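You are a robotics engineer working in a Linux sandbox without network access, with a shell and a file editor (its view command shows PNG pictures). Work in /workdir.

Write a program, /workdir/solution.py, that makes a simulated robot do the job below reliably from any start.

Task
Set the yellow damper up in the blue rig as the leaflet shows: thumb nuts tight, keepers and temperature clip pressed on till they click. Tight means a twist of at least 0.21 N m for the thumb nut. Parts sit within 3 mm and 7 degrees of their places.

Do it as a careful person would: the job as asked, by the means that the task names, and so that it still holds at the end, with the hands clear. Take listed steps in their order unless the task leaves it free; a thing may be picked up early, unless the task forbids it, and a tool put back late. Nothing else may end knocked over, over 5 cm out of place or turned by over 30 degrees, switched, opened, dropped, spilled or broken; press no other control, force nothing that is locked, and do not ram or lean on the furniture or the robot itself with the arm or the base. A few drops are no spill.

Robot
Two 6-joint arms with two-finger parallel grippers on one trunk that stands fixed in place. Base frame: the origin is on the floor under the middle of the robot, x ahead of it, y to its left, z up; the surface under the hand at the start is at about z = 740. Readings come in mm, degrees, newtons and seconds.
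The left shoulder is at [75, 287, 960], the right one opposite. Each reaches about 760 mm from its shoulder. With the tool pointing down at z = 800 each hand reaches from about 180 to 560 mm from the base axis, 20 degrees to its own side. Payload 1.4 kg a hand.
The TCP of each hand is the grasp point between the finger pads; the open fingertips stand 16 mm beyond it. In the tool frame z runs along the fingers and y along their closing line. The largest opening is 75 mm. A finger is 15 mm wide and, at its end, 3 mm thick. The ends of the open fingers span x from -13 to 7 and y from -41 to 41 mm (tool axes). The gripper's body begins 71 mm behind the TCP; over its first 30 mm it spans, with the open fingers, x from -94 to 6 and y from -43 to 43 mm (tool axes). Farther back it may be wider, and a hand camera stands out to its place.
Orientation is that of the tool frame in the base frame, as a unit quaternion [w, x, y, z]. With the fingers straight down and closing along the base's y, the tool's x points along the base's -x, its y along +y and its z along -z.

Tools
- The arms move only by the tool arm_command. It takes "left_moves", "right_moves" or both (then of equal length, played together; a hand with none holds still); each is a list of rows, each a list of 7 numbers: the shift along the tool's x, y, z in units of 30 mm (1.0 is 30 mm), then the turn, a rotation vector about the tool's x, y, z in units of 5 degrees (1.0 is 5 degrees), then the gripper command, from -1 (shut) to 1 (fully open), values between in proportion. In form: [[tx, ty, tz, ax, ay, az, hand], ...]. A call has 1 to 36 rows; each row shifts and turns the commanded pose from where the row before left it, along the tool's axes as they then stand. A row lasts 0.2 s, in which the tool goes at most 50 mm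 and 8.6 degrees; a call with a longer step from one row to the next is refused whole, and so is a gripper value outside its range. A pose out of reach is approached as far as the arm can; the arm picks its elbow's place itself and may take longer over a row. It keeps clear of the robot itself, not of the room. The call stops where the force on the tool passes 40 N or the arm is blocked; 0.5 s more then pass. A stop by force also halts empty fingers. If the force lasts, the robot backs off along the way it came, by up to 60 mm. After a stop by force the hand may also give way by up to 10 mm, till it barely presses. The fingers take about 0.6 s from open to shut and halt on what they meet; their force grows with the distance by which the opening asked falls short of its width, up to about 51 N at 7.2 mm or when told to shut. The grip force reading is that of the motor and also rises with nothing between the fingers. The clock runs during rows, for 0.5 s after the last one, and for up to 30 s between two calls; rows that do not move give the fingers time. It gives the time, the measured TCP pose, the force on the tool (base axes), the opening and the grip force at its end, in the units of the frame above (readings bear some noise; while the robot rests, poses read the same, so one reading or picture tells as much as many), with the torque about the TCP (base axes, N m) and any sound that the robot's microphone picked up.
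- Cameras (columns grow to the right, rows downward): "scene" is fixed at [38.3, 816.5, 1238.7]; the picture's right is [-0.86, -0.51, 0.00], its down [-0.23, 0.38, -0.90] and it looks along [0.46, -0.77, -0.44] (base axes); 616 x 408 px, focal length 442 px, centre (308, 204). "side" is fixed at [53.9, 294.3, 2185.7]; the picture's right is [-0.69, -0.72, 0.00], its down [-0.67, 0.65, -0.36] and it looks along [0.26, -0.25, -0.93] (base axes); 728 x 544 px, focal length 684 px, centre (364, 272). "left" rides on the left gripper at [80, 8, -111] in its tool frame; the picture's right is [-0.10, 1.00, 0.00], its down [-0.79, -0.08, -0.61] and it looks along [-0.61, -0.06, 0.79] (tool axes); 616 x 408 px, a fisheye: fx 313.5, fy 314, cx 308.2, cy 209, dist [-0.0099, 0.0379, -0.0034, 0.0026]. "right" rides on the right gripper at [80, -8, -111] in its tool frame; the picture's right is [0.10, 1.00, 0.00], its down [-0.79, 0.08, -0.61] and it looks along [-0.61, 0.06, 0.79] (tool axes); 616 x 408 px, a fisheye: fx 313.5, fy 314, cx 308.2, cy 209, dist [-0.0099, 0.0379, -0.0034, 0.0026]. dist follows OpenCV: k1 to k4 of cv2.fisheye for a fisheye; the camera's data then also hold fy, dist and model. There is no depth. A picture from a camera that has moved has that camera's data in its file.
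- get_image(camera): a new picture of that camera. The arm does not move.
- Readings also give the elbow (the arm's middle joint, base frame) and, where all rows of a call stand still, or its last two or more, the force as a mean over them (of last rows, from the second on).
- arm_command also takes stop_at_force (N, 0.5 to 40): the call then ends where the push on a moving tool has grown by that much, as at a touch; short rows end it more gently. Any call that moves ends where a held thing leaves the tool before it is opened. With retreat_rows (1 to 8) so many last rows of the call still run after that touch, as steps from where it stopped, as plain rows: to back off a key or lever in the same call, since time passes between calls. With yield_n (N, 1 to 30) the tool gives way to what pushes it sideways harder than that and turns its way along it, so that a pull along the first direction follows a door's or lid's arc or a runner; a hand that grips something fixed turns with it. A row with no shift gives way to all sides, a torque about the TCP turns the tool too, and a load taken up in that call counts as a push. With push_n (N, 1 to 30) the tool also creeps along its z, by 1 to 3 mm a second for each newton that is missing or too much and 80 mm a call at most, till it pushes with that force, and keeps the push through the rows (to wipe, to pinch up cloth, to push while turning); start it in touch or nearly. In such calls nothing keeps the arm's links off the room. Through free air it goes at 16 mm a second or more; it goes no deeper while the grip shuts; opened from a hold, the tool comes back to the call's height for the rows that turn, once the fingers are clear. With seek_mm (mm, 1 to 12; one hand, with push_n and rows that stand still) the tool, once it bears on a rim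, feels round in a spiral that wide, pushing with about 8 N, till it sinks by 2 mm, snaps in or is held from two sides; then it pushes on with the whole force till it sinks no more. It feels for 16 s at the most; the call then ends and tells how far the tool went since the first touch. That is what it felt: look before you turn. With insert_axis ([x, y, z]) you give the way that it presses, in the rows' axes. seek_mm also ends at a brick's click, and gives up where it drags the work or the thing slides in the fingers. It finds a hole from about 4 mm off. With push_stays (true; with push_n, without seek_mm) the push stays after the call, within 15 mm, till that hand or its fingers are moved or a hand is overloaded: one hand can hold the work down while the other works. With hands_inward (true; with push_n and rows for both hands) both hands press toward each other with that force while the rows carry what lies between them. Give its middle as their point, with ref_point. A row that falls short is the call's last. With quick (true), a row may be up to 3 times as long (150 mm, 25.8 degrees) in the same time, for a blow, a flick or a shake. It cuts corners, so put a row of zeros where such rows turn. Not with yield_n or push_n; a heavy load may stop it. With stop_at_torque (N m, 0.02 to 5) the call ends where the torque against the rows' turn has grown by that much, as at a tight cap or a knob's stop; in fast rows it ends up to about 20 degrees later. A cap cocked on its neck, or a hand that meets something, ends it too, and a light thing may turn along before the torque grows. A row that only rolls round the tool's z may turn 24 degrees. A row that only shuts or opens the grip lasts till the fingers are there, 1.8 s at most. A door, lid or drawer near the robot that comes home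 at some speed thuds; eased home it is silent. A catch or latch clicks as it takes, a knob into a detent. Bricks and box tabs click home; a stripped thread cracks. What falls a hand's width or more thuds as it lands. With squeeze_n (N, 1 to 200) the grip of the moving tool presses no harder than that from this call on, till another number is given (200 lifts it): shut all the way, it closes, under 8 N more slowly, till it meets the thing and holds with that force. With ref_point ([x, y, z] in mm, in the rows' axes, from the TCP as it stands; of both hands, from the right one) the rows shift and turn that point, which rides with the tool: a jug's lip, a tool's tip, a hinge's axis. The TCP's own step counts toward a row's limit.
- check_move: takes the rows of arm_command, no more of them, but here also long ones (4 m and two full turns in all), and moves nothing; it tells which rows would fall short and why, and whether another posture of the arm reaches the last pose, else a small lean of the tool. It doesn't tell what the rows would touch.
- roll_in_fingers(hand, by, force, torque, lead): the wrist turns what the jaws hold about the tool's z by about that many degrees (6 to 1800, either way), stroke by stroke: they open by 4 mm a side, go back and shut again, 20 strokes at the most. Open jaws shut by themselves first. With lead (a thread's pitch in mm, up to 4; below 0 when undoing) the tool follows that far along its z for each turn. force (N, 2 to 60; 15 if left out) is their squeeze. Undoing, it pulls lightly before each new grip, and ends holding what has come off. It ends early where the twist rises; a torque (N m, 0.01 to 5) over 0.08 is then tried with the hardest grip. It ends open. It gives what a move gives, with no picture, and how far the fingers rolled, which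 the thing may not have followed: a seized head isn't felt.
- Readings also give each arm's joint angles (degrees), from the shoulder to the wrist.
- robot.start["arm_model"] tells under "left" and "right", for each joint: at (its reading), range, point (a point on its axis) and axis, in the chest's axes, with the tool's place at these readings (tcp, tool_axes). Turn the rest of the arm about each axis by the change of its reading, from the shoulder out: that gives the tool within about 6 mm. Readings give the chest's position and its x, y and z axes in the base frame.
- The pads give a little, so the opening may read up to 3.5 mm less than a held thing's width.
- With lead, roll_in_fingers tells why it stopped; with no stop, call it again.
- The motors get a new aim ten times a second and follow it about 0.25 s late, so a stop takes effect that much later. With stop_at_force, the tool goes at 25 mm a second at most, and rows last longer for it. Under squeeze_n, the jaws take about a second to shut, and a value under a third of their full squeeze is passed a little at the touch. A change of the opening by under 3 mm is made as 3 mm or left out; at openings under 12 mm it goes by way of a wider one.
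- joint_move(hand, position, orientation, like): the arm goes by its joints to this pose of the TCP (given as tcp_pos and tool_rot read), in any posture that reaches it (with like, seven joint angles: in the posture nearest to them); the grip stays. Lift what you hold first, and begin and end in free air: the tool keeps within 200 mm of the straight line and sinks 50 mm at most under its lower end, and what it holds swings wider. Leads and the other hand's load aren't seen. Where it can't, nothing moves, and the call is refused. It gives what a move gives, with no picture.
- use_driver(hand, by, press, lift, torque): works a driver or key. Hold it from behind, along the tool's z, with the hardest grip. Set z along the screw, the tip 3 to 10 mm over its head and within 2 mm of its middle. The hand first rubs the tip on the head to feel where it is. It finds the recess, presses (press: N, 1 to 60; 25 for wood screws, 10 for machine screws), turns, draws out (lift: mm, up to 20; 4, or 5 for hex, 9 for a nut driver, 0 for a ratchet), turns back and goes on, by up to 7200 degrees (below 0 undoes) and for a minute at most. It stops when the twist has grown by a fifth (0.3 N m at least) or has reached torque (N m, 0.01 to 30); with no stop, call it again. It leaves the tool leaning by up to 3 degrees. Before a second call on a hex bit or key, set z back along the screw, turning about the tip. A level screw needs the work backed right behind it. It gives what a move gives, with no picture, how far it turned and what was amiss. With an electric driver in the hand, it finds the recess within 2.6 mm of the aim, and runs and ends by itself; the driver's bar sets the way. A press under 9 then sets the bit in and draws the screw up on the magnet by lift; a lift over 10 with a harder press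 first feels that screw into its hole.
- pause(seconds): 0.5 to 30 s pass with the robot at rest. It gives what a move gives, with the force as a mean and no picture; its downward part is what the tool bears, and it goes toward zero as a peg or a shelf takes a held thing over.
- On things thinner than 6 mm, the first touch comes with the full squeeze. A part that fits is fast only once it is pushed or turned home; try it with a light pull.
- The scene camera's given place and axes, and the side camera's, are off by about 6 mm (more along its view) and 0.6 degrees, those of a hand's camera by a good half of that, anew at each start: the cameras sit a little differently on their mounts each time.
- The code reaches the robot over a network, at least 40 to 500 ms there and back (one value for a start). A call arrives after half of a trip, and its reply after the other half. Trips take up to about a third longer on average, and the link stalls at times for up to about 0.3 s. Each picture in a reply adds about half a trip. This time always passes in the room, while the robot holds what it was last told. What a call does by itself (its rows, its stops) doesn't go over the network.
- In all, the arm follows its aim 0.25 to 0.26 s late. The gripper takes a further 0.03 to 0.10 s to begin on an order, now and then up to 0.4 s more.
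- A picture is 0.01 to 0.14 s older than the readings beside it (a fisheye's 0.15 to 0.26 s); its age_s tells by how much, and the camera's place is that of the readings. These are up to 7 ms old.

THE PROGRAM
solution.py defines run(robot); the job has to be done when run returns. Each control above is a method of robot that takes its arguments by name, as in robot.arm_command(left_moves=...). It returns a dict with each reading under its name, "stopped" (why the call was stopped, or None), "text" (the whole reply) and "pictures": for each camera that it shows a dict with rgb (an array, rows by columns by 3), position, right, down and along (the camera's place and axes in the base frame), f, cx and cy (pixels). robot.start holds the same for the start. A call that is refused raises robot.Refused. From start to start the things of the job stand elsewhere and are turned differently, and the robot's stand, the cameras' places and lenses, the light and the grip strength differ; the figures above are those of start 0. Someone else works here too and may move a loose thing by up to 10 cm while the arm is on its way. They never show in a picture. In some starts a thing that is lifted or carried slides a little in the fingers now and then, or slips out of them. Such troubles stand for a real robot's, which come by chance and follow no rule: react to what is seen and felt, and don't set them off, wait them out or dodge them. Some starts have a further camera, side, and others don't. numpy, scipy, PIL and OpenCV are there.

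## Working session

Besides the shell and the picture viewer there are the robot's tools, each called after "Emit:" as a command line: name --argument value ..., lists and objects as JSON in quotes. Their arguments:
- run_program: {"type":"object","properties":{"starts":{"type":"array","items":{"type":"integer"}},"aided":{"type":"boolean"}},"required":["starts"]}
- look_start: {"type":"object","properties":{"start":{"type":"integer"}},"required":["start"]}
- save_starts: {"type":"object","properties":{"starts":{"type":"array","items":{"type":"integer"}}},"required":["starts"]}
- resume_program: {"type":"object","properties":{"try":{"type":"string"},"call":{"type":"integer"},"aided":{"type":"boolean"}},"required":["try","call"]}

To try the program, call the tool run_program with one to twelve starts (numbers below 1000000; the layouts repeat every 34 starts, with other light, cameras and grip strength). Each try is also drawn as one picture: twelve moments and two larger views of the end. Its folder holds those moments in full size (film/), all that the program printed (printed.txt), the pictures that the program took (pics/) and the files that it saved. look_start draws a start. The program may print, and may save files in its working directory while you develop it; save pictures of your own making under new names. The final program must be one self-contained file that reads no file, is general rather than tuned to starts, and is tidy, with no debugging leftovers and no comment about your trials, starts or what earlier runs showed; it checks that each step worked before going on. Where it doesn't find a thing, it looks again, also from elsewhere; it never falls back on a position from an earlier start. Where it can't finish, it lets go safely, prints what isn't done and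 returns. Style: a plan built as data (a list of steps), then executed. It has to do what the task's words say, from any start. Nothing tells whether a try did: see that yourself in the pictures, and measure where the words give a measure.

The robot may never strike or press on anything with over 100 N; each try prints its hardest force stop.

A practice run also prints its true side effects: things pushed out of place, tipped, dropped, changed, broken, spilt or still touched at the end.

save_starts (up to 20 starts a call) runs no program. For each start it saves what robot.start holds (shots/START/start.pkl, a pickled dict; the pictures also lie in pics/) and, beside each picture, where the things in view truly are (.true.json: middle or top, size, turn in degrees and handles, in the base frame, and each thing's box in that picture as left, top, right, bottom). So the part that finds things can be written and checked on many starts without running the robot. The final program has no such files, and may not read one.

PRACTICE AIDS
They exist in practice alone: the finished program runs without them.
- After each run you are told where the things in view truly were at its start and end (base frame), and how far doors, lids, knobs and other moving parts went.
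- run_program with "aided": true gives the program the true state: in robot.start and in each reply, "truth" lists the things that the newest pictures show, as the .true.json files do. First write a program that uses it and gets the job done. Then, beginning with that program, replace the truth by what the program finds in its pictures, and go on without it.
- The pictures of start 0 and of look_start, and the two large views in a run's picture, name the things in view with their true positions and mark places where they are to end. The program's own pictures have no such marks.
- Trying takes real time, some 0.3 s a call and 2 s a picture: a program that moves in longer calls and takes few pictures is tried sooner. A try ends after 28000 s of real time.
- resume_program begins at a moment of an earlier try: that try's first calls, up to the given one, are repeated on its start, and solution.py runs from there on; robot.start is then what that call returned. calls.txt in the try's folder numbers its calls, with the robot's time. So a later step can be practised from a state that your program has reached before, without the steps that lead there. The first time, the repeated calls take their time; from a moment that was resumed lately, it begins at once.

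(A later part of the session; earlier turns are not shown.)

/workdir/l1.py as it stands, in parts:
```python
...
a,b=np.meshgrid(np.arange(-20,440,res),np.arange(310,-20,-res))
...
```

```bash
cd /workdir; ls; wc -l src/* *.py; cat build.sh
```

```text
__pycache__
ba.py
build.sh
c1.py
crop.py
dv.py
f1.py
g1.py
g2.py
g3.py
g4.py
g5.py
k0.py
k1.py
kin.py
l1.py
lib_cam.py
pics
runs
shots
sol.py
solution.py
src
start0
v
   77 src/a_geom.py
  108 src/c_shape.py
  124 src/e_view.py
   40 ba.py
   31 c1.py
    9 crop.py
   55 dv.py
   14 f1.py
   23 g1.py
   10 g2.py
   70 g3.py
   10 g4.py
   11 g5.py
   17 k0.py
   27 k1.py
   43 kin.py
   14 l1.py
   16 lib_cam.py
  309 sol.py
   42 solution.py
 1050 total
#!/bin/bash
cd /workdir; cat src/[a-y]_*.py > sol.py
```

```bash
cd /workdir; cat src/a_geom.py src/c_shape.py src/e_view.py
```

```text
import itertools
from dataclasses import dataclass, field

import cv2
import numpy as np
from scipy import ndimage
from scipy.optimize import least_squares
from scipy.spatial.transform import Rotation

# ---------------------------------------------------------------- geometry (mm, degrees)

X, Y, Z = np.eye(3)


def turn(axis, degrees):
    """Rotation matrix about a unit axis."""
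    return cv2.Rodrigues(np.radians(degrees) * np.asarray(axis, float))[0]


def frame(position=(0, 0, 0), rotation=None):
    """A 4 x 4 pose."""
    pose = np.eye(4)
    pose[:3, 3] = position
    if rotation is not None:
        pose[:3, :3] = rotation
    return pose


def flat(x, y, z, yaw=0.0):
    """An upright pose."""
    return frame((x, y, z), turn(Z, yaw))


def inverse(pose):
    return frame(-pose[:3, :3].T @ pose[:3, 3], pose[:3, :3].T)


def apply(pose, points):
    return np.asarray(points, float) @ pose[:3, :3].T + pose[:3, 3]


def shifted(pose, shift):
    return frame(pose[:3, 3] + shift, pose[:3, :3])


def nudged(pose, step, about=None):
    """The pose moved by step = (shift, rotation vector), turning about a point."""
    about = pose[:3, 3] if about is None else about
    rotation = turn(step[3:], 1.0)
    return frame(rotation @ (pose[:3, 3] - about) + about + step[:3], rotation @ pose[:3, :3])


def rotation_vector(rotation):
    return np.degrees(Rotation.from_matrix(rotation).as_rotvec())


def difference(pose, origin):
    """The step that nudges origin onto pose."""
    return np.r_[pose[:3, 3] - origin[:3, 3], rotation_vector(pose[:3, :3] @ origin[:3, :3].T)]


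def yaw_of(pose):
    return np.degrees(np.arctan2(pose[1, 0] - pose[0, 1], pose[0, 0] + pose[1, 1]))


def tilt_of(pose):
    return np.degrees(np.arccos(np.clip(pose[2, 2], -1, 1)))


def wrap(degrees, period=360.0):
    return (degrees + period / 2) % period - period / 2


def norm(vector):
    return np.linalg.norm(vector, axis=-1)


# ---------------------------------------------------------------- shapes

class Shape:
    """Boxes and cylinders, with the edges of them that show in a picture."""

    def __init__(self, spacing=2.0):
        self.spacing = spacing
        self.boxes, self.cylinders, self.outlines = [], [], []
        self.points, self.tangents = np.zeros((0, 3)), np.zeros((0, 3))

    def _add(self, points, tangents):
        self.points = np.vstack([self.points, points])
        self.tangents = np.vstack([self.tangents, np.broadcast_to(tangents, points.shape)])
        return self

    def _along(self, length):
        count = max(2, int(length / self.spacing))
        return (np.arange(count) + 0.5) / count

    def line(self, start, end):
        start, span = np.array(start, float), np.subtract(end, start)
        return self._add(start + self._along(norm(span))[:, None] * span, span / norm(span))

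    def rectangle(self, xs, ys, z):
        corners = [(xs[0], ys[0], z), (xs[1], ys[0], z), (xs[1], ys[1], z), (xs[0], ys[1], z)]
        for start, end in zip(corners, corners[1:] + corners[:1]):
            self.line(start, end)
        return self

    def circle(self, centre, radius, axis=2):
        angles = 2 * np.pi * self._along(max(2 * np.pi * radius, 12 * self.spacing))[:, None]
        u, v = np.eye(3)[(axis + 1) % 3], np.eye(3)[(axis + 2) % 3]
        return self._add(centre + radius * (u * np.cos(angles) + v * np.sin(angles)),
                         v * np.cos(angles) - u * np.sin(angles))

    def box(self, xs, ys, zs, edges="top sides"):
        self.boxes.append(np.array([xs, ys, zs], float).T)
        if "top" in edges:
            self.rectangle(xs, ys, zs[1])
        if "foot" in edges:
            self.rectangle(xs, ys, zs[0])
        if "sides" in edges:
            for x, y in itertools.product(xs, ys):
                self.line((x, y, zs[0]), (x, y, zs[1]))
        return self

    def cylinder(self, centre, radius, span, edges="top sides", axis=2):
        """centre: the two coordinates across the axis; span: the two ends along it."""
        foot, top = (np.insert(np.array(centre, float), axis, end) for end in span)
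        self.cylinders.append((foot, radius, span[1] - span[0], axis))
        if "top" in edges:
            self.circle(top, radius, axis)
        if "foot" in edges:
            self.circle(foot, radius, axis)
        if "sides" in edges:
            self.outlines.append((foot + self._along(span[1] - span[0])[:, None] * (top - foot),
                                  radius, np.eye(3)[axis]))
        return self

    def edges(self, eye):
        """Points and tangents of all edges, with the cylinders' outlines as seen from eye."""
        points, tangents = [self.points], [self.tangents]
        for spine, radius, axis in self.outlines:
            toward = eye - spine[0]
            toward = toward - (toward @ axis) * axis
            distance = norm(toward)
            if distance > 1.5 * radius:
                cosine = radius / distance
                across = np.cross(axis, toward) * np.sqrt(1 - cosine ** 2)
                for side in (1, -1):
                    points.append(spine + (toward * cosine + side * across) * cosine)
                    tangents.append(np.broadcast_to(axis, spine.shape))
        return np.vstack(points), np.vstack(tangents)

    def hides(self, eye, points, grow=-0.25):
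        """Which of the points lie behind the solids, grown by a margin, as seen from eye."""
        rays = points - eye
        rays = np.where(np.abs(rays) < 1e-9, 1e-9, rays)
        hidden = np.zeros(len(points), bool)
        for low, high in self.boxes:
            first, second = (low - grow - eye) / rays, (high + grow - eye) / rays
            enter, leave = np.minimum(first, second).max(1), np.maximum(first, second).min(1)
            hidden |= (enter < leave) & (enter < 1) & (leave > 0)
        for foot, radius, length, axis in self.cylinders:
            across = [(axis + 1) % 3, (axis + 2) % 3]
            start, step = (eye - foot)[across], rays[:, across]
            a, b = (step * step).sum(1), step @ start
            root = np.sqrt(np.maximum(b * b - a * (start @ start - (radius + grow) ** 2), 0))
            first = (foot[axis] - grow - eye[axis]) / rays[:, axis]
            second = (foot[axis] + length + grow - eye[axis]) / rays[:, axis]
            enter = np.maximum(np.minimum(first, second), (-b - root) / a)
            leave = np.minimum(np.maximum(first, second), (-b + root) / a)
            hidden |= (enter < leave) & (enter < 1) & (leave > 0)
        return hidden

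    def distance(self, points):
        """How far each point is from the solids (negative inside)."""
        nearest = np.full(points.shape[:-1], np.inf)
        gaps = [np.maximum(low - points, points - high) for low, high in self.boxes]
        for foot, radius, length, axis in self.cylinders:
            offset = points - foot
            gaps.append(np.stack([norm(np.delete(offset, axis, -1)) - radius,
                                  np.abs(offset[..., axis] - length / 2) - length / 2], -1))
        for gap in gaps:
            nearest = np.minimum(nearest, norm(np.maximum(gap, 0)) + np.minimum(gap.max(-1), 0))
        return nearest


# ---------------------------------------------------------------- pictures and edge fitting

class View:
    """A picture of a hand camera; pose is the camera's (x right, y down, z along)."""

    def __init__(self, picture, pose):
        self.pose = pose
        self.rgb = np.asarray(picture["rgb"])
        self.focal = np.array([picture["f"], picture.get("fy", picture["f"])])
        self.centre = np.array([picture["cx"], picture["cy"]])
        self.lens = np.r_[np.asarray(picture["dist"], float)[::-1], 1.0]
        red, green, blue = np.moveaxis(self.rgb.astype(np.float32), -1, 0)
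        self.tones = np.dstack([(red + 2 * green + blue) / 4, red - green, (red + green) / 2 - blue])
        self.free = np.zeros(self.rgb.shape[:2], np.uint8)
        self.free[4:-4, 4:-4] = 1

    def project(self, points):
        local = (points - self.pose[:3, 3]) @ self.pose[:3, :3]
        radius = np.maximum(norm(local[..., :2]), 1e-9)
        angle = np.arctan2(radius, local[..., 2])
        bent = angle * np.polyval(self.lens, np.minimum(angle, 1.5) ** 2)
        return self.centre + self.focal * local[..., :2] * (bent / radius)[..., None]

    def on_level(self, pixels, z):
        """Where the pixels' rays meet the level z."""
        offset = (np.asarray(pixels, float) - self.centre) / self.focal
        bent = np.maximum(norm(offset), 1e-9)
        angle = bent
        for _ in range(8):
            angle = bent / np.polyval(self.lens, angle ** 2)
        local = np.concatenate([offset * (np.sin(angle) / bent)[..., None], np.cos(angle)[..., None]], -1)
        rays = local @ self.pose[:3, :3].T
        return self.pose[:3, 3] + rays * ((z - self.pose[2, 3]) / np.minimum(rays[..., 2], -1e-3))[..., None]

    @staticmethod
    def sample(image, pixels, how=cv2.INTER_LINEAR):
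        return cv2.remap(image, pixels.astype(np.float32), None, how)

    def sees(self, points):
        return self.sample(self.free, self.project(points)[None], cv2.INTER_NEAREST)[0] > 0

    def visible_edges(self, bodies, others=()):
        """Edge points and tangents of bodies = [(shape, pose)] that nothing hides."""
        eye = self.pose[:3, 3]
        found = [(shape.edges(apply(inverse(pose), eye)), pose) for shape, pose in bodies]
        points = np.vstack([apply(pose, edge[0]) for edge, pose in found])
        tangents = np.vstack([edge[1] @ pose[:3, :3].T for edge, pose in found])
        keep = self.sees(points)
        for group, grow in ((bodies, -0.25), (others, 1.5)):
            for shape, pose in group:
                back = inverse(pose)
                keep[keep] = ~shape.hides(apply(back, eye), apply(back, points[keep]), grow)
        return points[keep], tangents[keep]

    def edge_profiles(self, points, tangents, reach):
        """For each edge point: its normal's gradient by the point's place, and the contrast
        at half-pixel steps along that normal."""
        pixels = self.project(points)
        slopes = np.stack([(self.project(points + 0.1 * axis) - pixels) / 0.1 for axis in np.eye(3)], -1)
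        along = np.einsum("nij,nj->ni", slopes, tangents)
        along /= np.maximum(norm(along), 1e-9)[:, None]
        normals = along[:, ::-1] * (1, -1)
        steps = np.arange(-2 * reach - 4, 2 * reach + 5) / 2
        places = pixels[:, None] + steps[:, None] * normals[:, None]
        tones = sum(self.sample(self.tones, places + side * along[:, None], cv2.INTER_CUBIC)
                    for side in (-1.0, 0.0, 1.0)) / 3
        contrast = norm(tones[:, 3:] + tones[:, 2:-1] - tones[:, 1:-2] - tones[:, :-3]) / 2
        contrast = (contrast[:, 1:] + contrast[:, :-1]) / (2 * tones[..., 0].mean(1, keepdims=True) + 60)
        contrast *= self.sample(self.free, places[:, 2:-2], cv2.INTER_NEAREST)
        return np.einsum("ni,nij->nj", normals, slopes), contrast


def nearest_edges(contrast, expected, width):
    """For each profile the offset (pixels) of the likeliest edge about expected, and its strength."""
    left, middle, right = contrast[:, :-2], contrast[:, 1:-1], contrast[:, 2:]
    peaks = (middle > left) & (middle >= right) & (left > 0) & (right > 0)
    steps = (np.arange(middle.shape[1]) - middle.shape[1] // 2) / 2
    offsets = steps + (right - left) / np.maximum(2 * middle - left - right, 1e-6) / 4
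    strength = peaks * middle ** 2 / (middle ** 2 + 0.12 ** 2)
    score = strength * np.sqrt(middle) * np.exp(-0.5 * ((steps - expected[:, None]) / width) ** 2)
    best = np.arange(len(score)), score.argmax(1)
    return np.where(peaks[best], offsets[best], 0), strength[best]


@dataclass
class Fit:
    step: np.ndarray         # how the bodies have to be nudged
    information: np.ndarray  # inverse covariance of that step, from the pictures alone
    support: float           # share of the visible edges that the pictures confirm
    count: int               # number of visible edge points


def fit_edges(views, bodies, about, spread, others=(), reaches=(8, 4, 2, 2)):
    """Moves bodies = [(shape, pose)] as one, about a point, until their edges lie on those in
    the views. spread: standard deviations (or the covariance) of the six-part step."""
    spread = np.asarray(spread, float)
    prior = np.linalg.inv(spread if spread.ndim == 2 else np.diag(np.maximum(spread, 1e-3) ** 2))
    step, fit = np.zeros(6), Fit(np.zeros(6), np.zeros((6, 6)), 0.0, 0)
    for reach in reaches:
        moved = [(shape, nudged(pose, step, about)) for shape, pose in bodies]
        rows, contrasts = [], []
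        for view in views:
            points, tangents = view.visible_edges(moved, others)
            if len(points):
                gradient, contrast = view.edge_profiles(points, tangents, reach)
                rows.append(np.c_[gradient, np.radians(np.cross(points - about - step[:3], gradient))])
                contrasts.append(contrast)
        if sum(map(len, rows)) < 8:
            return Fit(step, np.zeros((6, 6)), 0.0, 0)
        rows, contrast, change = np.vstack(rows), np.vstack(contrasts), np.zeros(6)
        for width in np.geomspace(reach, max(reach / 3, 0.8), 4):
            offsets, strength = nearest_edges(contrast, rows @ change, width)
            for _ in range(2):
                miss = offsets - rows @ change
                weights = strength / (1 + (miss / width) ** 2) ** 2
                information = (rows.T * weights) @ rows / max(width, 1.5) ** 2
                pull = (rows.T * weights) @ offsets / max(width, 1.5) ** 2
                change = np.linalg.solve(information + prior, pull - prior @ step)
        step = difference(nudged(nudged(frame(about), step), change), frame(about))
        support = np.mean(strength / (1 + (offsets - rows @ change) ** 4))
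        fit = Fit(step, information, float(support), len(rows))
    return fit
```

```bash
cd /workdir; cat kin.py dv.py c1.py g3.py
```

```text
import numpy as np
from scipy.spatial.transform import Rotation as Rot
SIDE={'left':1.0,'right':-1.0}
LO=np.array([-148,-88,2,-88,2,-118.]); HI=np.array([173,118,175,88,178,118.])
def rot(axis,deg):
    return Rot.from_rotvec(np.radians(deg)*np.asarray(axis,float)).as_matrix()
def chain(h):
    s=SIDE[h]
    P=np.array([[60,300*s,960],[80,300*s,960],[80,300*s,1224],[20,300*s,1469],[20,300*s,1543],[20,300*s,1543.]])
    A=np.array([[0,0,-s],[0,1,0],[0,1,0],[0,1,0],[-s,0,0],[0,1,0.]])
    return P,A,np.array([64,133.7*s,1543]),np.array([[1,0,0],[0,0,s],[0,-s,0.]]).T
def fk(h,q,full=False):
    P,A,t,T=chain(h)
    R=np.eye(3);o=np.zeros(3);pts=[];ax=[]
    for j in range(6):
        pts.append(R@P[j]+o);ax.append(R@A[j])
        Rj=rot(A[j],q[j]); o=o+R@(P[j]-Rj@P[j]); R=R@Rj
    if full: return R@t+o,R@T,np.array(pts),np.array(ax)
    return R@t+o,R@T
def ik(h,p,R):
    s=SIDE[h]
    W=p-44*R[:,0]-166.3*R[:,2]
    dx,dy=W[0]-60,W[1]-300*s
    az=np.arctan2(dy,dx); u=np.array([np.cos(az),np.sin(az),0]); n=np.array([-u[1],u[0],0])
    z=R[:,2]; lu,lz=z@u,z[2]; sn=np.hypot(lu,lz)
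    q5=np.arctan2(sn,-s*(z@n)); pitch=np.arctan2(lu,lz)%(2*np.pi)
    r=np.hypot(dx,dy)-20-74*lu/sn; v=W[2]-960-74*lz/sn
    L1,L2,b=264,np.hypot(245,60),np.arctan2(60,245)
    c=(r*r+v*v-L1*L1-L2*L2)/(2*L1*L2)
    if abs(c)>1: return None
    e=np.arccos(c); q2=np.arctan2(r,v)-np.arctan2(L2*np.sin(e),L1+L2*np.cos(e)); q3=e+b
    x0=u*np.cos(pitch)-np.array([0,0,1])*np.sin(pitch)
    q6=-s*np.arctan2(np.cross(x0,R[:,0])@z,x0@R[:,0])
    return np.degrees([-s*az,q2,q3,pitch-q2-q3,q5,q6])
def margin(q):
    return -99 if q is None else float(min((q-LO).min(),(HI-q).min(),q[2]-13.8))
def tool(yaw=0,pitch=0):
    return rot([0,0,1],yaw)@rot([0,1,0],-pitch)@np.diag([-1.,1,-1])
def pose(r,h):
    q=r[h+'_tool_rot']
    return np.array(r[h+'_tcp_pos']), Rot.from_quat([q[1],q[2],q[3],q[0]]).as_matrix()
def joints(r,h):
    return np.array(r[h+'_joint angles'])[[0,1,3,4,5,6]]
import numpy as np, pickle, time
from kin import *
np.set_printoptions(suppress=True,precision=2,linewidth=200)
def rows_to(p0,R0,p1,R1,g,step=35,ang=6):
    rv=Rot.from_matrix(R0.T@R1).as_rotvec()
    n=int(max(1,np.ceil(np.linalg.norm(p1-p0)/step),np.ceil(np.degrees(np.linalg.norm(rv))/ang)))
    rows=[];R=R0
    for i in range(n):
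        rows.append([float(a) for a in list(R.T@(p1-p0)/n/30)+list(np.degrees(rv)/n/5)+[g]])
        R=R@Rot.from_rotvec(rv/n).as_matrix()
    return rows
class D:
    def __init__(s,robot):
        s.rb=robot;s.r=robot.start;s.log=[]
        s.cmd={h:pose(s.r,h) for h in SIDE};s.g={h:1.0 for h in SIDE};s.n=0
    def go(s,h,p1,R1=None,g=None,step=35,ang=6,hold=0,quiet=False,**kw):
        p,R=s.cmd[h]; R1=R if R1 is None else R1; p1=np.array(p1,float)
        if margin(ik(h,p1,R1))<1: print('UNREACH',h,p1); return None
        if g is not None: s.g[h]=g
        rows=rows_to(p,R,p1,R1,s.g[h],step,ang)+[[0]*6+[s.g[h]]]*hold
        for i in range(0,len(rows),36):
            s.r=s.rb.arm_command(**{h+'_moves':rows[i:i+36]},**kw);s.n+=1
        s.cmd[h]=(p1,R1)
        q,Q=pose(s.r,h)
        if not quiet: print(s.n,h,'cmd',p1,'err',q-p1,np.degrees(Rot.from_matrix(Q@R1.T).as_rotvec()),'F',s.r[h+'_ft_force'],'w',s.r[h+'_grip_width'],s.r['stopped'])
        return s.r
    def pic(s,h,tag=''):
        r=s.rb.get_image(camera=h);s.n+=1
        c=dict(r['pictures'][h]);c['read']={k:v for k,v in s.r.items() if k not in('pictures','text')};c['cam']=h;c['tag']=tag;c['truth']=r.get('truth');c['n']=s.n
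        s.log.append(c);return c
    def save(s): pickle.dump(s.log,open('log.pkl','wb'))
    def settle(s,h,p,R,n=2):
        qd=ik(h,np.array(p,float),R)
        for i in range(n):
            q=ik(h,*pose(s.r,h));qc=ik(h,*s.cmd[h])
            if q is None or qc is None: return
            qc=qc+(qd-q)
            qc[2]=max(qc[2],16)
            s.go(h,*fk(h,qc),hold=2,quiet=True)
    def over(s,h,p,R,zs=930):
        p0,R0=s.cmd[h]
        p=np.array(p,float)
        q0=ik(h,p0,R0);q1=ik(h,p,R)
        pts=[]
        n=int(np.ceil(max(np.linalg.norm(p-p0)/25,np.abs(q1-q0).max()/5,1)))
        rows=[]
        for i in range(1,n+1):
            a,A=fk(h,q0+(q1-q0)*i/n)
            lift=max(0,p0[2]+(p[2]-p0[2])*i/n-a[2]); a=a+[0,0,lift]
            if margin(ik(h,a,A))<1: a,A=fk(h,q0+(q1-q0)*i/n)
            rows+=rows_to(*s.cmd[h],a,A,s.g[h],45,8);s.cmd[h]=(a,A)
        rows+=[[0]*6+[s.g[h]]]*3
        for i in range(0,len(rows),36):
            s.r=s.rb.arm_command(**{h+'_moves':rows[i:i+36]});s.n+=1
            if s.r['stopped']: print('STOP',s.r['stopped'])
from g3 import *
L=pickle.load(open('runs/006_start0/log.pkl','rb'))
P=pickle.load(open('v/P.pkl','rb'));G=pickle.load(open('v/G.pkl','rb'));S=rig(G);R0=flat(516,-17,740,0)
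MR={'left':[-28.4471,-31.3555,91.7581],'right':[-30.5768,-27.7167,81.0944]}
M={'left':frame([80.4,7.2,-111],turn(MR['left'],1)),'right':frame([80.6,-7.2,-111.6],turn(MR['right'],1))}
def torques(h,q):
    p,R,pts,ax=kin.fk(h,q,True)
    W=pts[4]
    masses=[(1.4,(pts[1]+pts[2])/2,1),(1.0,(pts[2]+pts[3])/2,2),(0.45,(pts[3]+W)/2,3),(0.4,W+R[:,2]*20,4),(0.7,W+R[:,2]*80,5)]
    return np.array([sum(ax[j]@np.cross((c-pts[j])/1000,[0,0,-9.81*m]) for m,c,k in masses if k>=j) for j in range(6)])
for h in ('left','right'):
    D=[]
    for i in P:
        c=L[i]
        if c['cam']!=h: continue
        v=mkview(c);v.pose=P[i]
        f=fit_edges([v],[(S,R0)],v.pose[:3,3],[8,8,8,3,3,3],reaches=(2,2))
        t=campose(c)@inverse(M[h]);q=kin.ik(h,t[:3,3],t[:3,:3])
        D.append((q,torques(h,q),P[i],np.linalg.cholesky(np.linalg.inv(np.linalg.inv(f.information)*0.25+np.diag([.2,.2,.2,.04,.04,.04])**2)).T,i))
    for name,sp in (('off+sag',[3]*6+[1e-4,1,1,2,2,2]+[1e-4]*6+[3,3,3,.4,.4,.4]+[10,10,5,.5,.5,1]),('+lash',[3]*6+[1e-4,1,1,2,2,2]+[1e-4]*4+[1,1]+[3,3,3,.4,.4,.4]+[10,10,5,.5,.5,1])):
        sp=np.array(sp)
        def errs(x):
            out=[]
            for q,tau,pose,Wt,i in D:
                p,R=kin.fk(h,q+x[:6]+x[6:12]*tau+x[12:18]*np.tanh(tau/0.05))
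                out.append(difference(nudged(frame(),x[24:],R0[:3,3])@pose,frame(p,R)@nudged(M[h],x[18:24])))
            return np.array(out)
        def res(x): return np.r_[np.concatenate([d[3]@e for d,e in zip(D,errs(x))]),x/sp]
        r=least_squares(res,np.zeros(30),x_scale=sp,loss='soft_l1');x=r.x
        print(h,name,'cost',r.cost.round(1),'off',x[:6],'sag',x[6:12],'lash',x[12:18],'mount',x[18:24],'rig',x[24:],'rms',np.sqrt((errs(x)**2).mean(0)))
    for d,e in list(zip(D,errs(x)))[:12]: print(d[4],d[0].round(0),d[1].round(1),e)
from sol import *
import pickle,kin,sys
np.set_printoptions(suppress=True,precision=2,linewidth=200)
masks=pickle.load(open('v/masks.pkl','rb'))
def campose(c): return frame(c['position'],np.array([c['right'],c['down'],c['along']]).T)
def mkview(c):
    v=View(c,campose(c));v.free[masks[c['cam']]>0]=0;return v
G=dict(px0=-86,px1=58,py0=-245,py1=245,pz=10, ax=22,ay0=126,ay1=231,az=14, lx0=-42,lx1=-29,ly0=156,ly1=217,
       cx=31,cy0=-151,cy1=-84,cz=18, bx0=-74,bx1=-31,by0=-119,by1=-99,bz=15, boltx0=-76,boltx1=48,bolty=235,boltz=13,boltr=4,
       d1=215,d2=189,dr=3.5,dz=32,e=17,ey=-133,ez=36,postx=34,posty=27,postr=3.3,postz=95,colr=7.5,colz=13,
       sx=-64,sy1=93,sy2=-108,sr=6.5,sz=28,tr=3,tz=44, mx=16,my0=-236,my1=-172,mz=58)
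def rig(g,pins=True):
    s=Shape(2.5)
    s.box((g['px0'],g['px1']),(g['py0'],g['py1']),(g.get('p0',0),g['pz']),'top foot')
    s.box((-g['ax'],g['ax']),(g['ay0'],g['ay1']),(g['pz'],g['az']),'top foot')
    s.rectangle((g['lx0'],g['lx1']),(g['ly0'],g['ly1']),g['pz'])
    s.box((-g['cx'],g['cx']),(g['cy0'],g['cy1']),(g['pz'],g['cz']),'top')
    s.box((g['bx0'],g['bx1']),(g['by0'],g['by1']),(g['pz'],g['bz']),'top')
    s.box((-28,28),(-243,-163),(10,g['mz']-1),'')
    s.rectangle((-g['mx'],g['mx']),(g['my0'],g['my1']),g['mz'])
    s.spacing=1.2
    for x in (g['boltx0'],g['boltx1']):
        for y in (g.get('bolty0',-232),g['bolty']): s.circle((x,y,g['boltz']),g['boltr'])
    e='top sides' if pins else ''
    for y in (g['d1'],g['d2']): s.cylinder((0,y),g['dr'],(g['az'],g['dz']),e)
    for x in (-1,1):
        s.cylinder((x*g['e'],g['ey']),g['dr'],(g['cz'],g['ez']),e)
        s.cylinder((x*g['postx'],g['posty']),g['postr'],(g['colz'],g['postz']),e)
        s.cylinder((x*g['postx'],g['posty']),g['colr'],(g['pz'],g['colz']),'top')
    for y in (g['sy1'],g['sy2']):
        s.cylinder((g['sx'],y),g['sr'],(g['pz'],g['sz']),e)
        s.cylinder((g['sx'],y),g['tr'],(g['sz'],g['tz']),e)
    return s
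def blue_align(v,R0):
    t=cv2.GaussianBlur(v.tones,(0,0),1);t=t/(t[...,:1]+20)
    m=((t[...,2]<-0.35)&(v.free>0)).astype(np.uint8)
    m=cv2.morphologyEx(m,cv2.MORPH_OPEN,np.ones((5,5)))
    n,lab,st,_=cv2.connectedComponentsWithStats(m)
    if n<2: return None
    k=1+st[1:,4].argmax()
    if st[k,4]<3000: return None
    c=max(cv2.findContours((lab==k).astype(np.uint8),cv2.RETR_EXTERNAL,cv2.CHAIN_APPROX_NONE)[0],key=len)[::3,0].astype(float)
    ok=cv2.erode(v.free,np.ones((7,7)))[c[:,1].astype(int),c[:,0].astype(int)]>0
    c=c[ok];p0=v.pose.copy();sp=np.array([8,8,8,4,4,4])
    fs=1
    def res(x):
        v.pose=nudged(p0,x);P=apply(inverse(R0),v.on_level(c,747))
        d=np.maximum(np.abs(P[:,0]+14)-72,np.abs(P[:,1])-245)
        return np.r_[np.sign(d)*np.sqrt(np.log1p((d/fs)**2))*0.5,x/sp]
    x=np.zeros(6)
    for fs in (30,10,4): x=least_squares(res,x).x
    v.pose=nudged(p0,x);return x
def draw(v,bodies,k=2,col=(0,255,0)):
    im=cv2.resize(v.rgb[...,::-1].copy(),None,fx=k,fy=k,interpolation=cv2.INTER_CUBIC)
    P,_=v.visible_edges(bodies)
    for u in v.project(P): cv2.circle(im,tuple(((u+.5)*k*16-8).astype(int)),10,col,-1,cv2.LINE_AA,4)
    return im
if __name__=='__main__':
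    L=pickle.load(open('runs/006_start0/log.pkl','rb'))
    R0=flat(516,-17,740,0);S=rig(G,False);out=[]
    for i,c in enumerate(L):
        if c['tag']!='rig': continue
        v=mkview(c);x=blue_align(v,R0)
        if x is None: continue
        for it in range(2):
            f=fit_edges([v],[(S,R0)],v.pose[:3,3],[8,8,8,3,3,3],reaches=(14,8,4,2,2))
            v.pose=inverse(nudged(frame(),f.step,v.pose[:3,3]))@v.pose
        print(i,difference(v.pose,campose(c)).round(1),round(f.support,2),f.count,end=' | ' if i%2 else '\n')
        out.append((i,v.pose,f.support))
    pickle.dump(out,open('v/poses.pkl','wb'))
```

```bash
cd /workdir; ls v runs runs/00*; cat crop.py ba.py lib_cam.py solution.py; cat shots/0/pics/000_scene.true.json | head -c 2500
```

```text
runs:
003_start0
004_start0
005_start0
005_start1
005_start2
006_start0
007_start6

runs/003_start0:
calls.txt
film
film.png
log.pkl
pics
printed.txt
solution.py

runs/004_start0:
calls.txt
film
film.png
log.pkl
pics
printed.txt
solution.py

runs/005_start0:
calls.txt
film
film.png
fr.pkl
pics
printed.txt
solution.py

runs/005_start1:
calls.txt
film
film.png
fr.pkl
pics
printed.txt
solution.py

runs/005_start2:
calls.txt
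film
film.png
fr.pkl
pics
printed.txt
solution.py

runs/006_start0:
calls.txt
film
film.png
log.pkl
pics
printed.txt
solution.py

runs/007_start6:
calls.txt
film
film.png
fr.pkl
log.pkl
pics
printed.txt
solution.py

v:
G.pkl
P.pkl
a.png
leaf.pkl
masks.pkl
o0.png
o1.png
poses.pkl
s0.png
s1.png
import pickle,cv2,numpy as np,sys
def sheet(items,out='v/a.png',cols=4,size=430):
    ims=[]
    for im,(u,v,w),lab in items:
        M=np.array([[size/w,0,size/2-u*size/w],[0,size/w,size/2-v*size/w]])
        o=cv2.warpAffine(np.ascontiguousarray(im[...,::-1]),M,(size,size),flags=cv2.INTER_LANCZOS4)
        cv2.putText(o,str(lab),(2,16),0,0.55,(0,0,255),2);ims.append(o)
    while len(ims)%cols: ims.append(ims[0]*0)
    cv2.imwrite(out,np.vstack([np.hstack(ims[i:i+cols]) for i in range(0,len(ims),cols)]))
from sol import *
def edges_world(S,pose,v):
    P,T=S.edges(apply(inverse(pose),v.pose[:3,3]));return apply(pose,P),T@pose[:3,:3].T
def bundle(views,build,G,pose,free,cam_spread,reaches,gs=3.0,cons=None,others=(),verbose=True):
    """refines G (dict) and each view's pose"""
    G=dict(G);G0=dict(G)
    for reach in reaches:
        S=build(G);Sd=[]
        for k in free:
            for e in (1e-3,-1e-3):
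                s=build({**G,k:G[k]+e})
                if len(s.points)==len(S.points) and [len(o[0]) for o in s.outlines]==[len(o[0]) for o in S.outlines]: break
            Sd.append((s,e))
        H=np.eye(len(free))/gs**2;b=-np.array([G[k]-G0[k] for k in free])/gs**2;store=[];sup=[]
        for v in views:
            P,T=edges_world(S,pose,v);eye=v.pose[:3,3];back=inverse(pose)
            keep=v.sees(P);keep&=~S.hides(apply(back,eye),apply(back,P))
            if keep.sum()<10: store.append(None);continue
            g,con=v.edge_profiles(P[keep],T[keep],reach)
            off,st=nearest_edges(con,np.zeros(keep.sum()),max(reach/2,.8))
            w=st/(1+(off/max(reach/2,.8))**2)**2
            cols=[]
            for s,e in Sd:
                Pd=edges_world(s,pose,v)[0]
                cols.append((((Pd-P)[keep]/e)*g).sum(1) if len(Pd)==len(P) else np.zeros(keep.sum()))
            A=np.array(cols).T
            c=P[keep].mean(0)
            B=np.c_[g,np.radians(np.cross(P[keep]-c,g))]
            Hb=(B.T*w)@B+np.diag(1/np.array(cam_spread,float)**2);Hab=(A.T*w)@B;bb=(B.T*w)@off
            H+=(A.T*w)@A-Hab@np.linalg.solve(Hb,Hab.T);b+=(A.T*w)@off-Hab@np.linalg.solve(Hb,bb)
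            store.append((Hb,Hab,bb,c));sup.append(np.mean(st/(1+off**4)))
        for co,val in cons or []:
            a=np.array([co.get(k,0) for k in free],float);H+=1e4*np.outer(a,a);b+=1e4*a*(val-sum(c*G[k] for k,c in co.items()))
        dx=np.linalg.solve(H,b)
        for k,d in zip(free,dx): G[k]+=d
        for v,s in zip(views,store):
            if s: v.pose=inverse(nudged(frame(),np.linalg.solve(s[0],s[2]-s[1].T@dx),s[3]))@v.pose
    sd=np.sqrt(np.diag(np.linalg.inv(H)))
    if verbose: print('support',np.mean(sup).round(3),' '.join('%s=%.2f(%.2f)'%(k,G[k],s) for k,s in zip(free,sd)))
    return G
import numpy as np, cv2
def project(cam, P):
    P=np.asarray(P,float)
    d=P-np.asarray(cam['position'])
    x=d@np.asarray(cam['right']); y=d@np.asarray(cam['down']); z=d@np.asarray(cam['along'])
    if cam.get('model')=='fisheye':
        r=np.hypot(x,y); th=np.arctan2(r,z); k=cam['dist']; t2=th*th
        td=th*(1+t2*(k[0]+t2*(k[1]+t2*(k[2]+t2*k[3]))))
        s=td/np.maximum(r,1e-9)
        return np.stack([cam['cx']+cam['f']*s*x, cam['cy']+cam['fy']*s*y],-1)
    return np.stack([cam['cx']+cam['f']*x/z, cam['cy']+cam['f']*y/z],-1)
def ortho(cam, img, x0,x1,y0,y1,z,res):
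    xs=np.arange(x1,x0,-res); ys=np.arange(y1,y0,-res)
    X,Y=np.meshgrid(xs,ys,indexing='ij')
    uv=project(cam,np.stack([X,Y,np.full_like(X,z,dtype=float)],-1)).astype(np.float32)
    return cv2.remap(img,uv[...,0],uv[...,1],cv2.INTER_CUBIC)
import sys; sys.path.insert(0,'/workdir')
from dv import *
def run(robot):
    d=D(robot);out=[]
    def both(qs,hold=0,g=1):
        kw={}
        for h in SIDE:
            p,R=fk(h,qs[h]); kw[h+'_moves']=rows_to(*d.cmd[h],p,R,g,45,8); d.cmd[h]=(p,R)
        n=max(len(v) for v in kw.values())+hold
        for v in kw.values(): v+=[[0]*6+[g]]*(n-len(v))
        r=d.r=robot.arm_command(**kw)
        out.append(({h:qs[h].copy() for h in qs},{k:v for k,v in r.items() if k not in('pictures','text')}))
    q0={h:ik(h,np.array([510,250*SIDE[h],900]),tool(0,10)) for h in SIDE}
    both(q0,5)
    b=np.array([.45,1.5,1.05,.75,.8,.65])
    for j in range(6):
        e=np.eye(6)[j]
        for x in [b[j]+.6+.12*i for i in range(14)]+[0]:
            both({h:q0[h]+x*e for h in SIDE})
    pickle.dump(out,open('fr.pkl','wb'))
    q0={h:ik(h,np.array([330,330*SIDE[h],860]),tool(0,-15)) for h in SIDE}
    both(q0,5)
    for g in (1,.6,.2,-.2,-.6,-1):
        both(q0,6,g)
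        print(g,d.r['left_grip_width'],d.r['right_grip_width'],d.r['left_finger_force'])
        for h in SIDE: d.pic(h,g)
    d.save()
    h='right';d.g[h]=-1
    d.go(h,[280,-440,860],tool(),hold=3)
    d.go(h,[280,-440,785],hold=3)
    d.go(h,[280,-440,730],step=3,stop_at_force=5)
    print(d.r['text'][:700])
    def raw(rows,**kw):
        r=robot.arm_command(right_moves=rows,**kw);print(r['right_tcp_pos'],r['right_tool_rot'],r['right_ft_force'],r['stopped']);return r
    raw([[0,0,0,0,0,0,-1]]*3)
    raw([[0,0,-1,0,0,0,-1]]+[[0,0,0,0,0,0,-1]]*3)
    raw([[0,0,1,0,0,0,-1]]+[[0,0,0,0,0,0,-1]]*3)
    r=raw([[0,0,0,0,0,0,-1]]*20,push_n=15)
    raw([[0,0,0,0,0,0,-1]]*3)
    raw([[0,0,-2/3,0,0,0,-1]]*3+[[0,0,0,0,0,0,-1]]*3)
    print(robot.check_move(right_moves=[[0,0,0,0,0,0,-1]])['text'])
    t=time.time();r=robot.joint_move(hand='right',position=[280,-440,830],orientation=[0,0,1,0]);print(r['right_tcp_pos'],r['time_s'],r['text'][-300:])
{"time_s": 0.0, "things": [{"name": "load cell", "centre": [594.0, 312.0, 775.0], "size": [98.0, 36.0, 71.0], "yaw": -65.0, "tilt": 0, "foot_top_z": [740.0, 811.0], "box": [177, 229, 213, 286]}, {"name": "crosshead block", "centre": [373.0, -368.0, 775.0], "size": [59.0, 56.0, 71.0], "yaw": 142.0, "tilt": 0, "foot_top_z": [740.0, 811.0], "box": [404, 149, 433, 179]}, {"name": "test damper", "centre": [298.0, -68.0, 758.0], "size": [284.0, 36.0, 36.0], "yaw": -89.0, "tilt": 0, "foot_top_z": [740.0, 776.0], "box": [383, 190, 433, 250]}, {"name": "eye spacer", "centre": [378.0, 448.0, 746.0], "size": [30.0, 30.0, 12.0], "yaw": 140.0, "tilt": 0, "foot_top_z": [740.0, 752.0], "box": [231, 345, 252, 365]}, {"name": "eye bush", "centre": [646.0, 138.0, 753.0], "size": [29.0, 29.0, 27.0], "yaw": 30.0, "tilt": 0, "foot_top_z": [740.0, 767.0], "box":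 [225, 212, 238, 227]}, {"name": "eye washer", "centre": [413.0, 335.0, 760.0], "size": [32.0, 32.0, 3.0], "yaw": -57.0, "tilt": 0, "foot_top_z": [759.0, 762.0], "box": [257, 291, 276, 304]}, {"name": "load weight", "centre": [560.0, -331.0, 747.0], "size": [50.0, 50.0, 14.0], "yaw": 106.0, "tilt": 0, "foot_top_z": [740.0, 754.0]}, {"name": "eye spacer", "centre": [398.0, -213.0, 746.0], "size": [30.0, 30.0, 12.0], "yaw": -94.0, "tilt": 0, "foot_top_z": [740.0, 752.0], "box": [385, 185, 397, 194]}, {"name": "eye bush", "centre": [413.0, -89.0, 753.0], "size": [29.0, 29.0, 27.0], "yaw": -24.0, "tilt": 0, "foot_top_z": [740.0, 767.0], "box": [361, 197, 373, 211]}, {"name": "eye washer", "centre": [446.0, 285.0, 760.0], "size": [32.0, 32.0, 3.0], "yaw": -57.0, "tilt": 0, "foot_top_z": [759.0, 762.0], "box": [258, 271, 276, 282]}, {"name": "load weight", "centre": [468.0, -519.0, 747.0], "size": [50.0, 50.0, 14.0], "yaw": 161.0, "tilt": 0, "foot_top_z": [740.0, 754.0], "box": [396, 147, 412, 156]}, {"name": "stroke sensor", "centre": [350.0, -67.0, 748.0], "size": [216.0, 16.0, 16.0], "yaw": -88.0, "tilt": 0, "foot_top_z": [740.0, 756.0], "box": [368, 197, 404, 238]}, {"name": "load saddle", "centre": [723.0, -280.0, 762.0], "size": [26.0, 92.0, 45.0], "yaw": 171.0, "tilt": 0, "foot_top_z": [740.0, 785.0], "box": [286, 148, 312, 168]}, {"name": "thumb nut", "centre": [474.0, 434.0, 748.0], "size": [30.0, 30.0, 16.0], "yaw": 126.0, "tilt": 0, "foot_top_z": [740.0, 756.0], "box": [189, 316, 209, 334]}, {"name": "sensor keeper", "centre": [339.0, 119.0, 747.0], "size": [16.0, 16.0, 15.0], "yaw": -66.0, "tilt": 0, "foot_top_z": 
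```

View /workdir/start0/pics/000_scene.png

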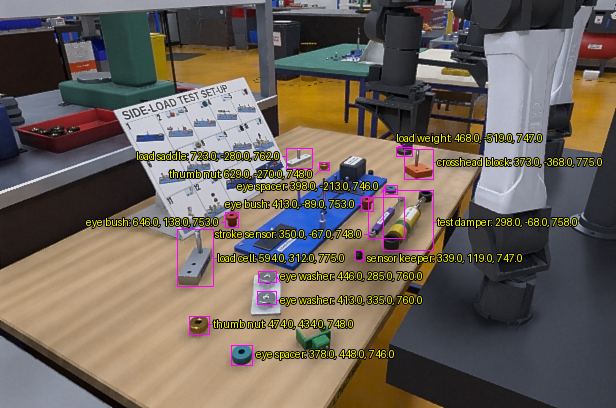

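```bash
cd /workdir; cat > t0.py <<'E'
import pickle,cv2,numpy as np
L=pickle.load(open('runs/006_start0/log.pkl','rb'))
ims=[L[i]['rgb'][...,::-1] for i in (3,12,27,31,34,44)]
cv2.imwrite('v/a.png',np.vstack([np.hstack(ims[:3]),np.hstack(ims[3:])]))
print([ (i,c['tag']) for i,c in enumerate(L)][::3])
E
python t0.py; python -c "
import pickle
l=pickle.load(open('/workdir/v/leaf.pkl','rb'));print(type(l))"; cat l1.py
```

```text
[(0, 'rig'), (3, 'rig'), (6, 'rig'), (9, 'rig'), (12, 'rig'), (15, 'rig'), (18, 'rig'), (21, 'rig'), (24, 'rig'), (27, 'load cell'), (30, 'eye spacer'), (33, 'eye washer'), (36, 'eye washer'), (39, 'thumb nut'), (42, 'sensor keeper'), (45, 'clip'), (48, 'rig'), (51, 'rig'), (54, 'rig'), (57, 'rig'), (60, 'rig'), (63, 'rig'), (66, 'rig'), (69, 'rig'), (72, 'rig'), (75, 'crosshead block'), (78, 'test damper'), (81, 'test damper'), (84, 'stroke sensor'), (87, 'stroke sensor')]
<class 'list'>
import pickle,cv2,numpy as np
from lib_cam import *
L=pickle.load(open('runs/004_start0/log.pkl','rb'))
O=np.array([694.,252,753]);U=np.array([-8.6,-415.5,0]);U/=np.linalg.norm(U);V=np.array([145,-3,258.]);V/=np.linalg.norm(V)
res=0.3
a,b=np.meshgrid(np.arange(-20,440,res),np.arange(310,-20,-res))
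P=O+a[...,None]*U+b[...,None]*V
out=[]
for c in L:
    uv=project(c,P).astype(np.float32)
    out.append(cv2.remap(c['rgb'][...,::-1].copy(),uv[...,0],uv[...,1],cv2.INTER_LANCZOS4))
pickle.dump(out,open('v/leaf.pkl','wb'))
sm=[cv2.resize(o,None,fx=1/3,fy=1/3,interpolation=cv2.INTER_AREA) for o in out]
cv2.imwrite('v/a.png',np.vstack([np.hstack(sm[i*3:i*3+3]) for i in range(6)])[:,:])
```

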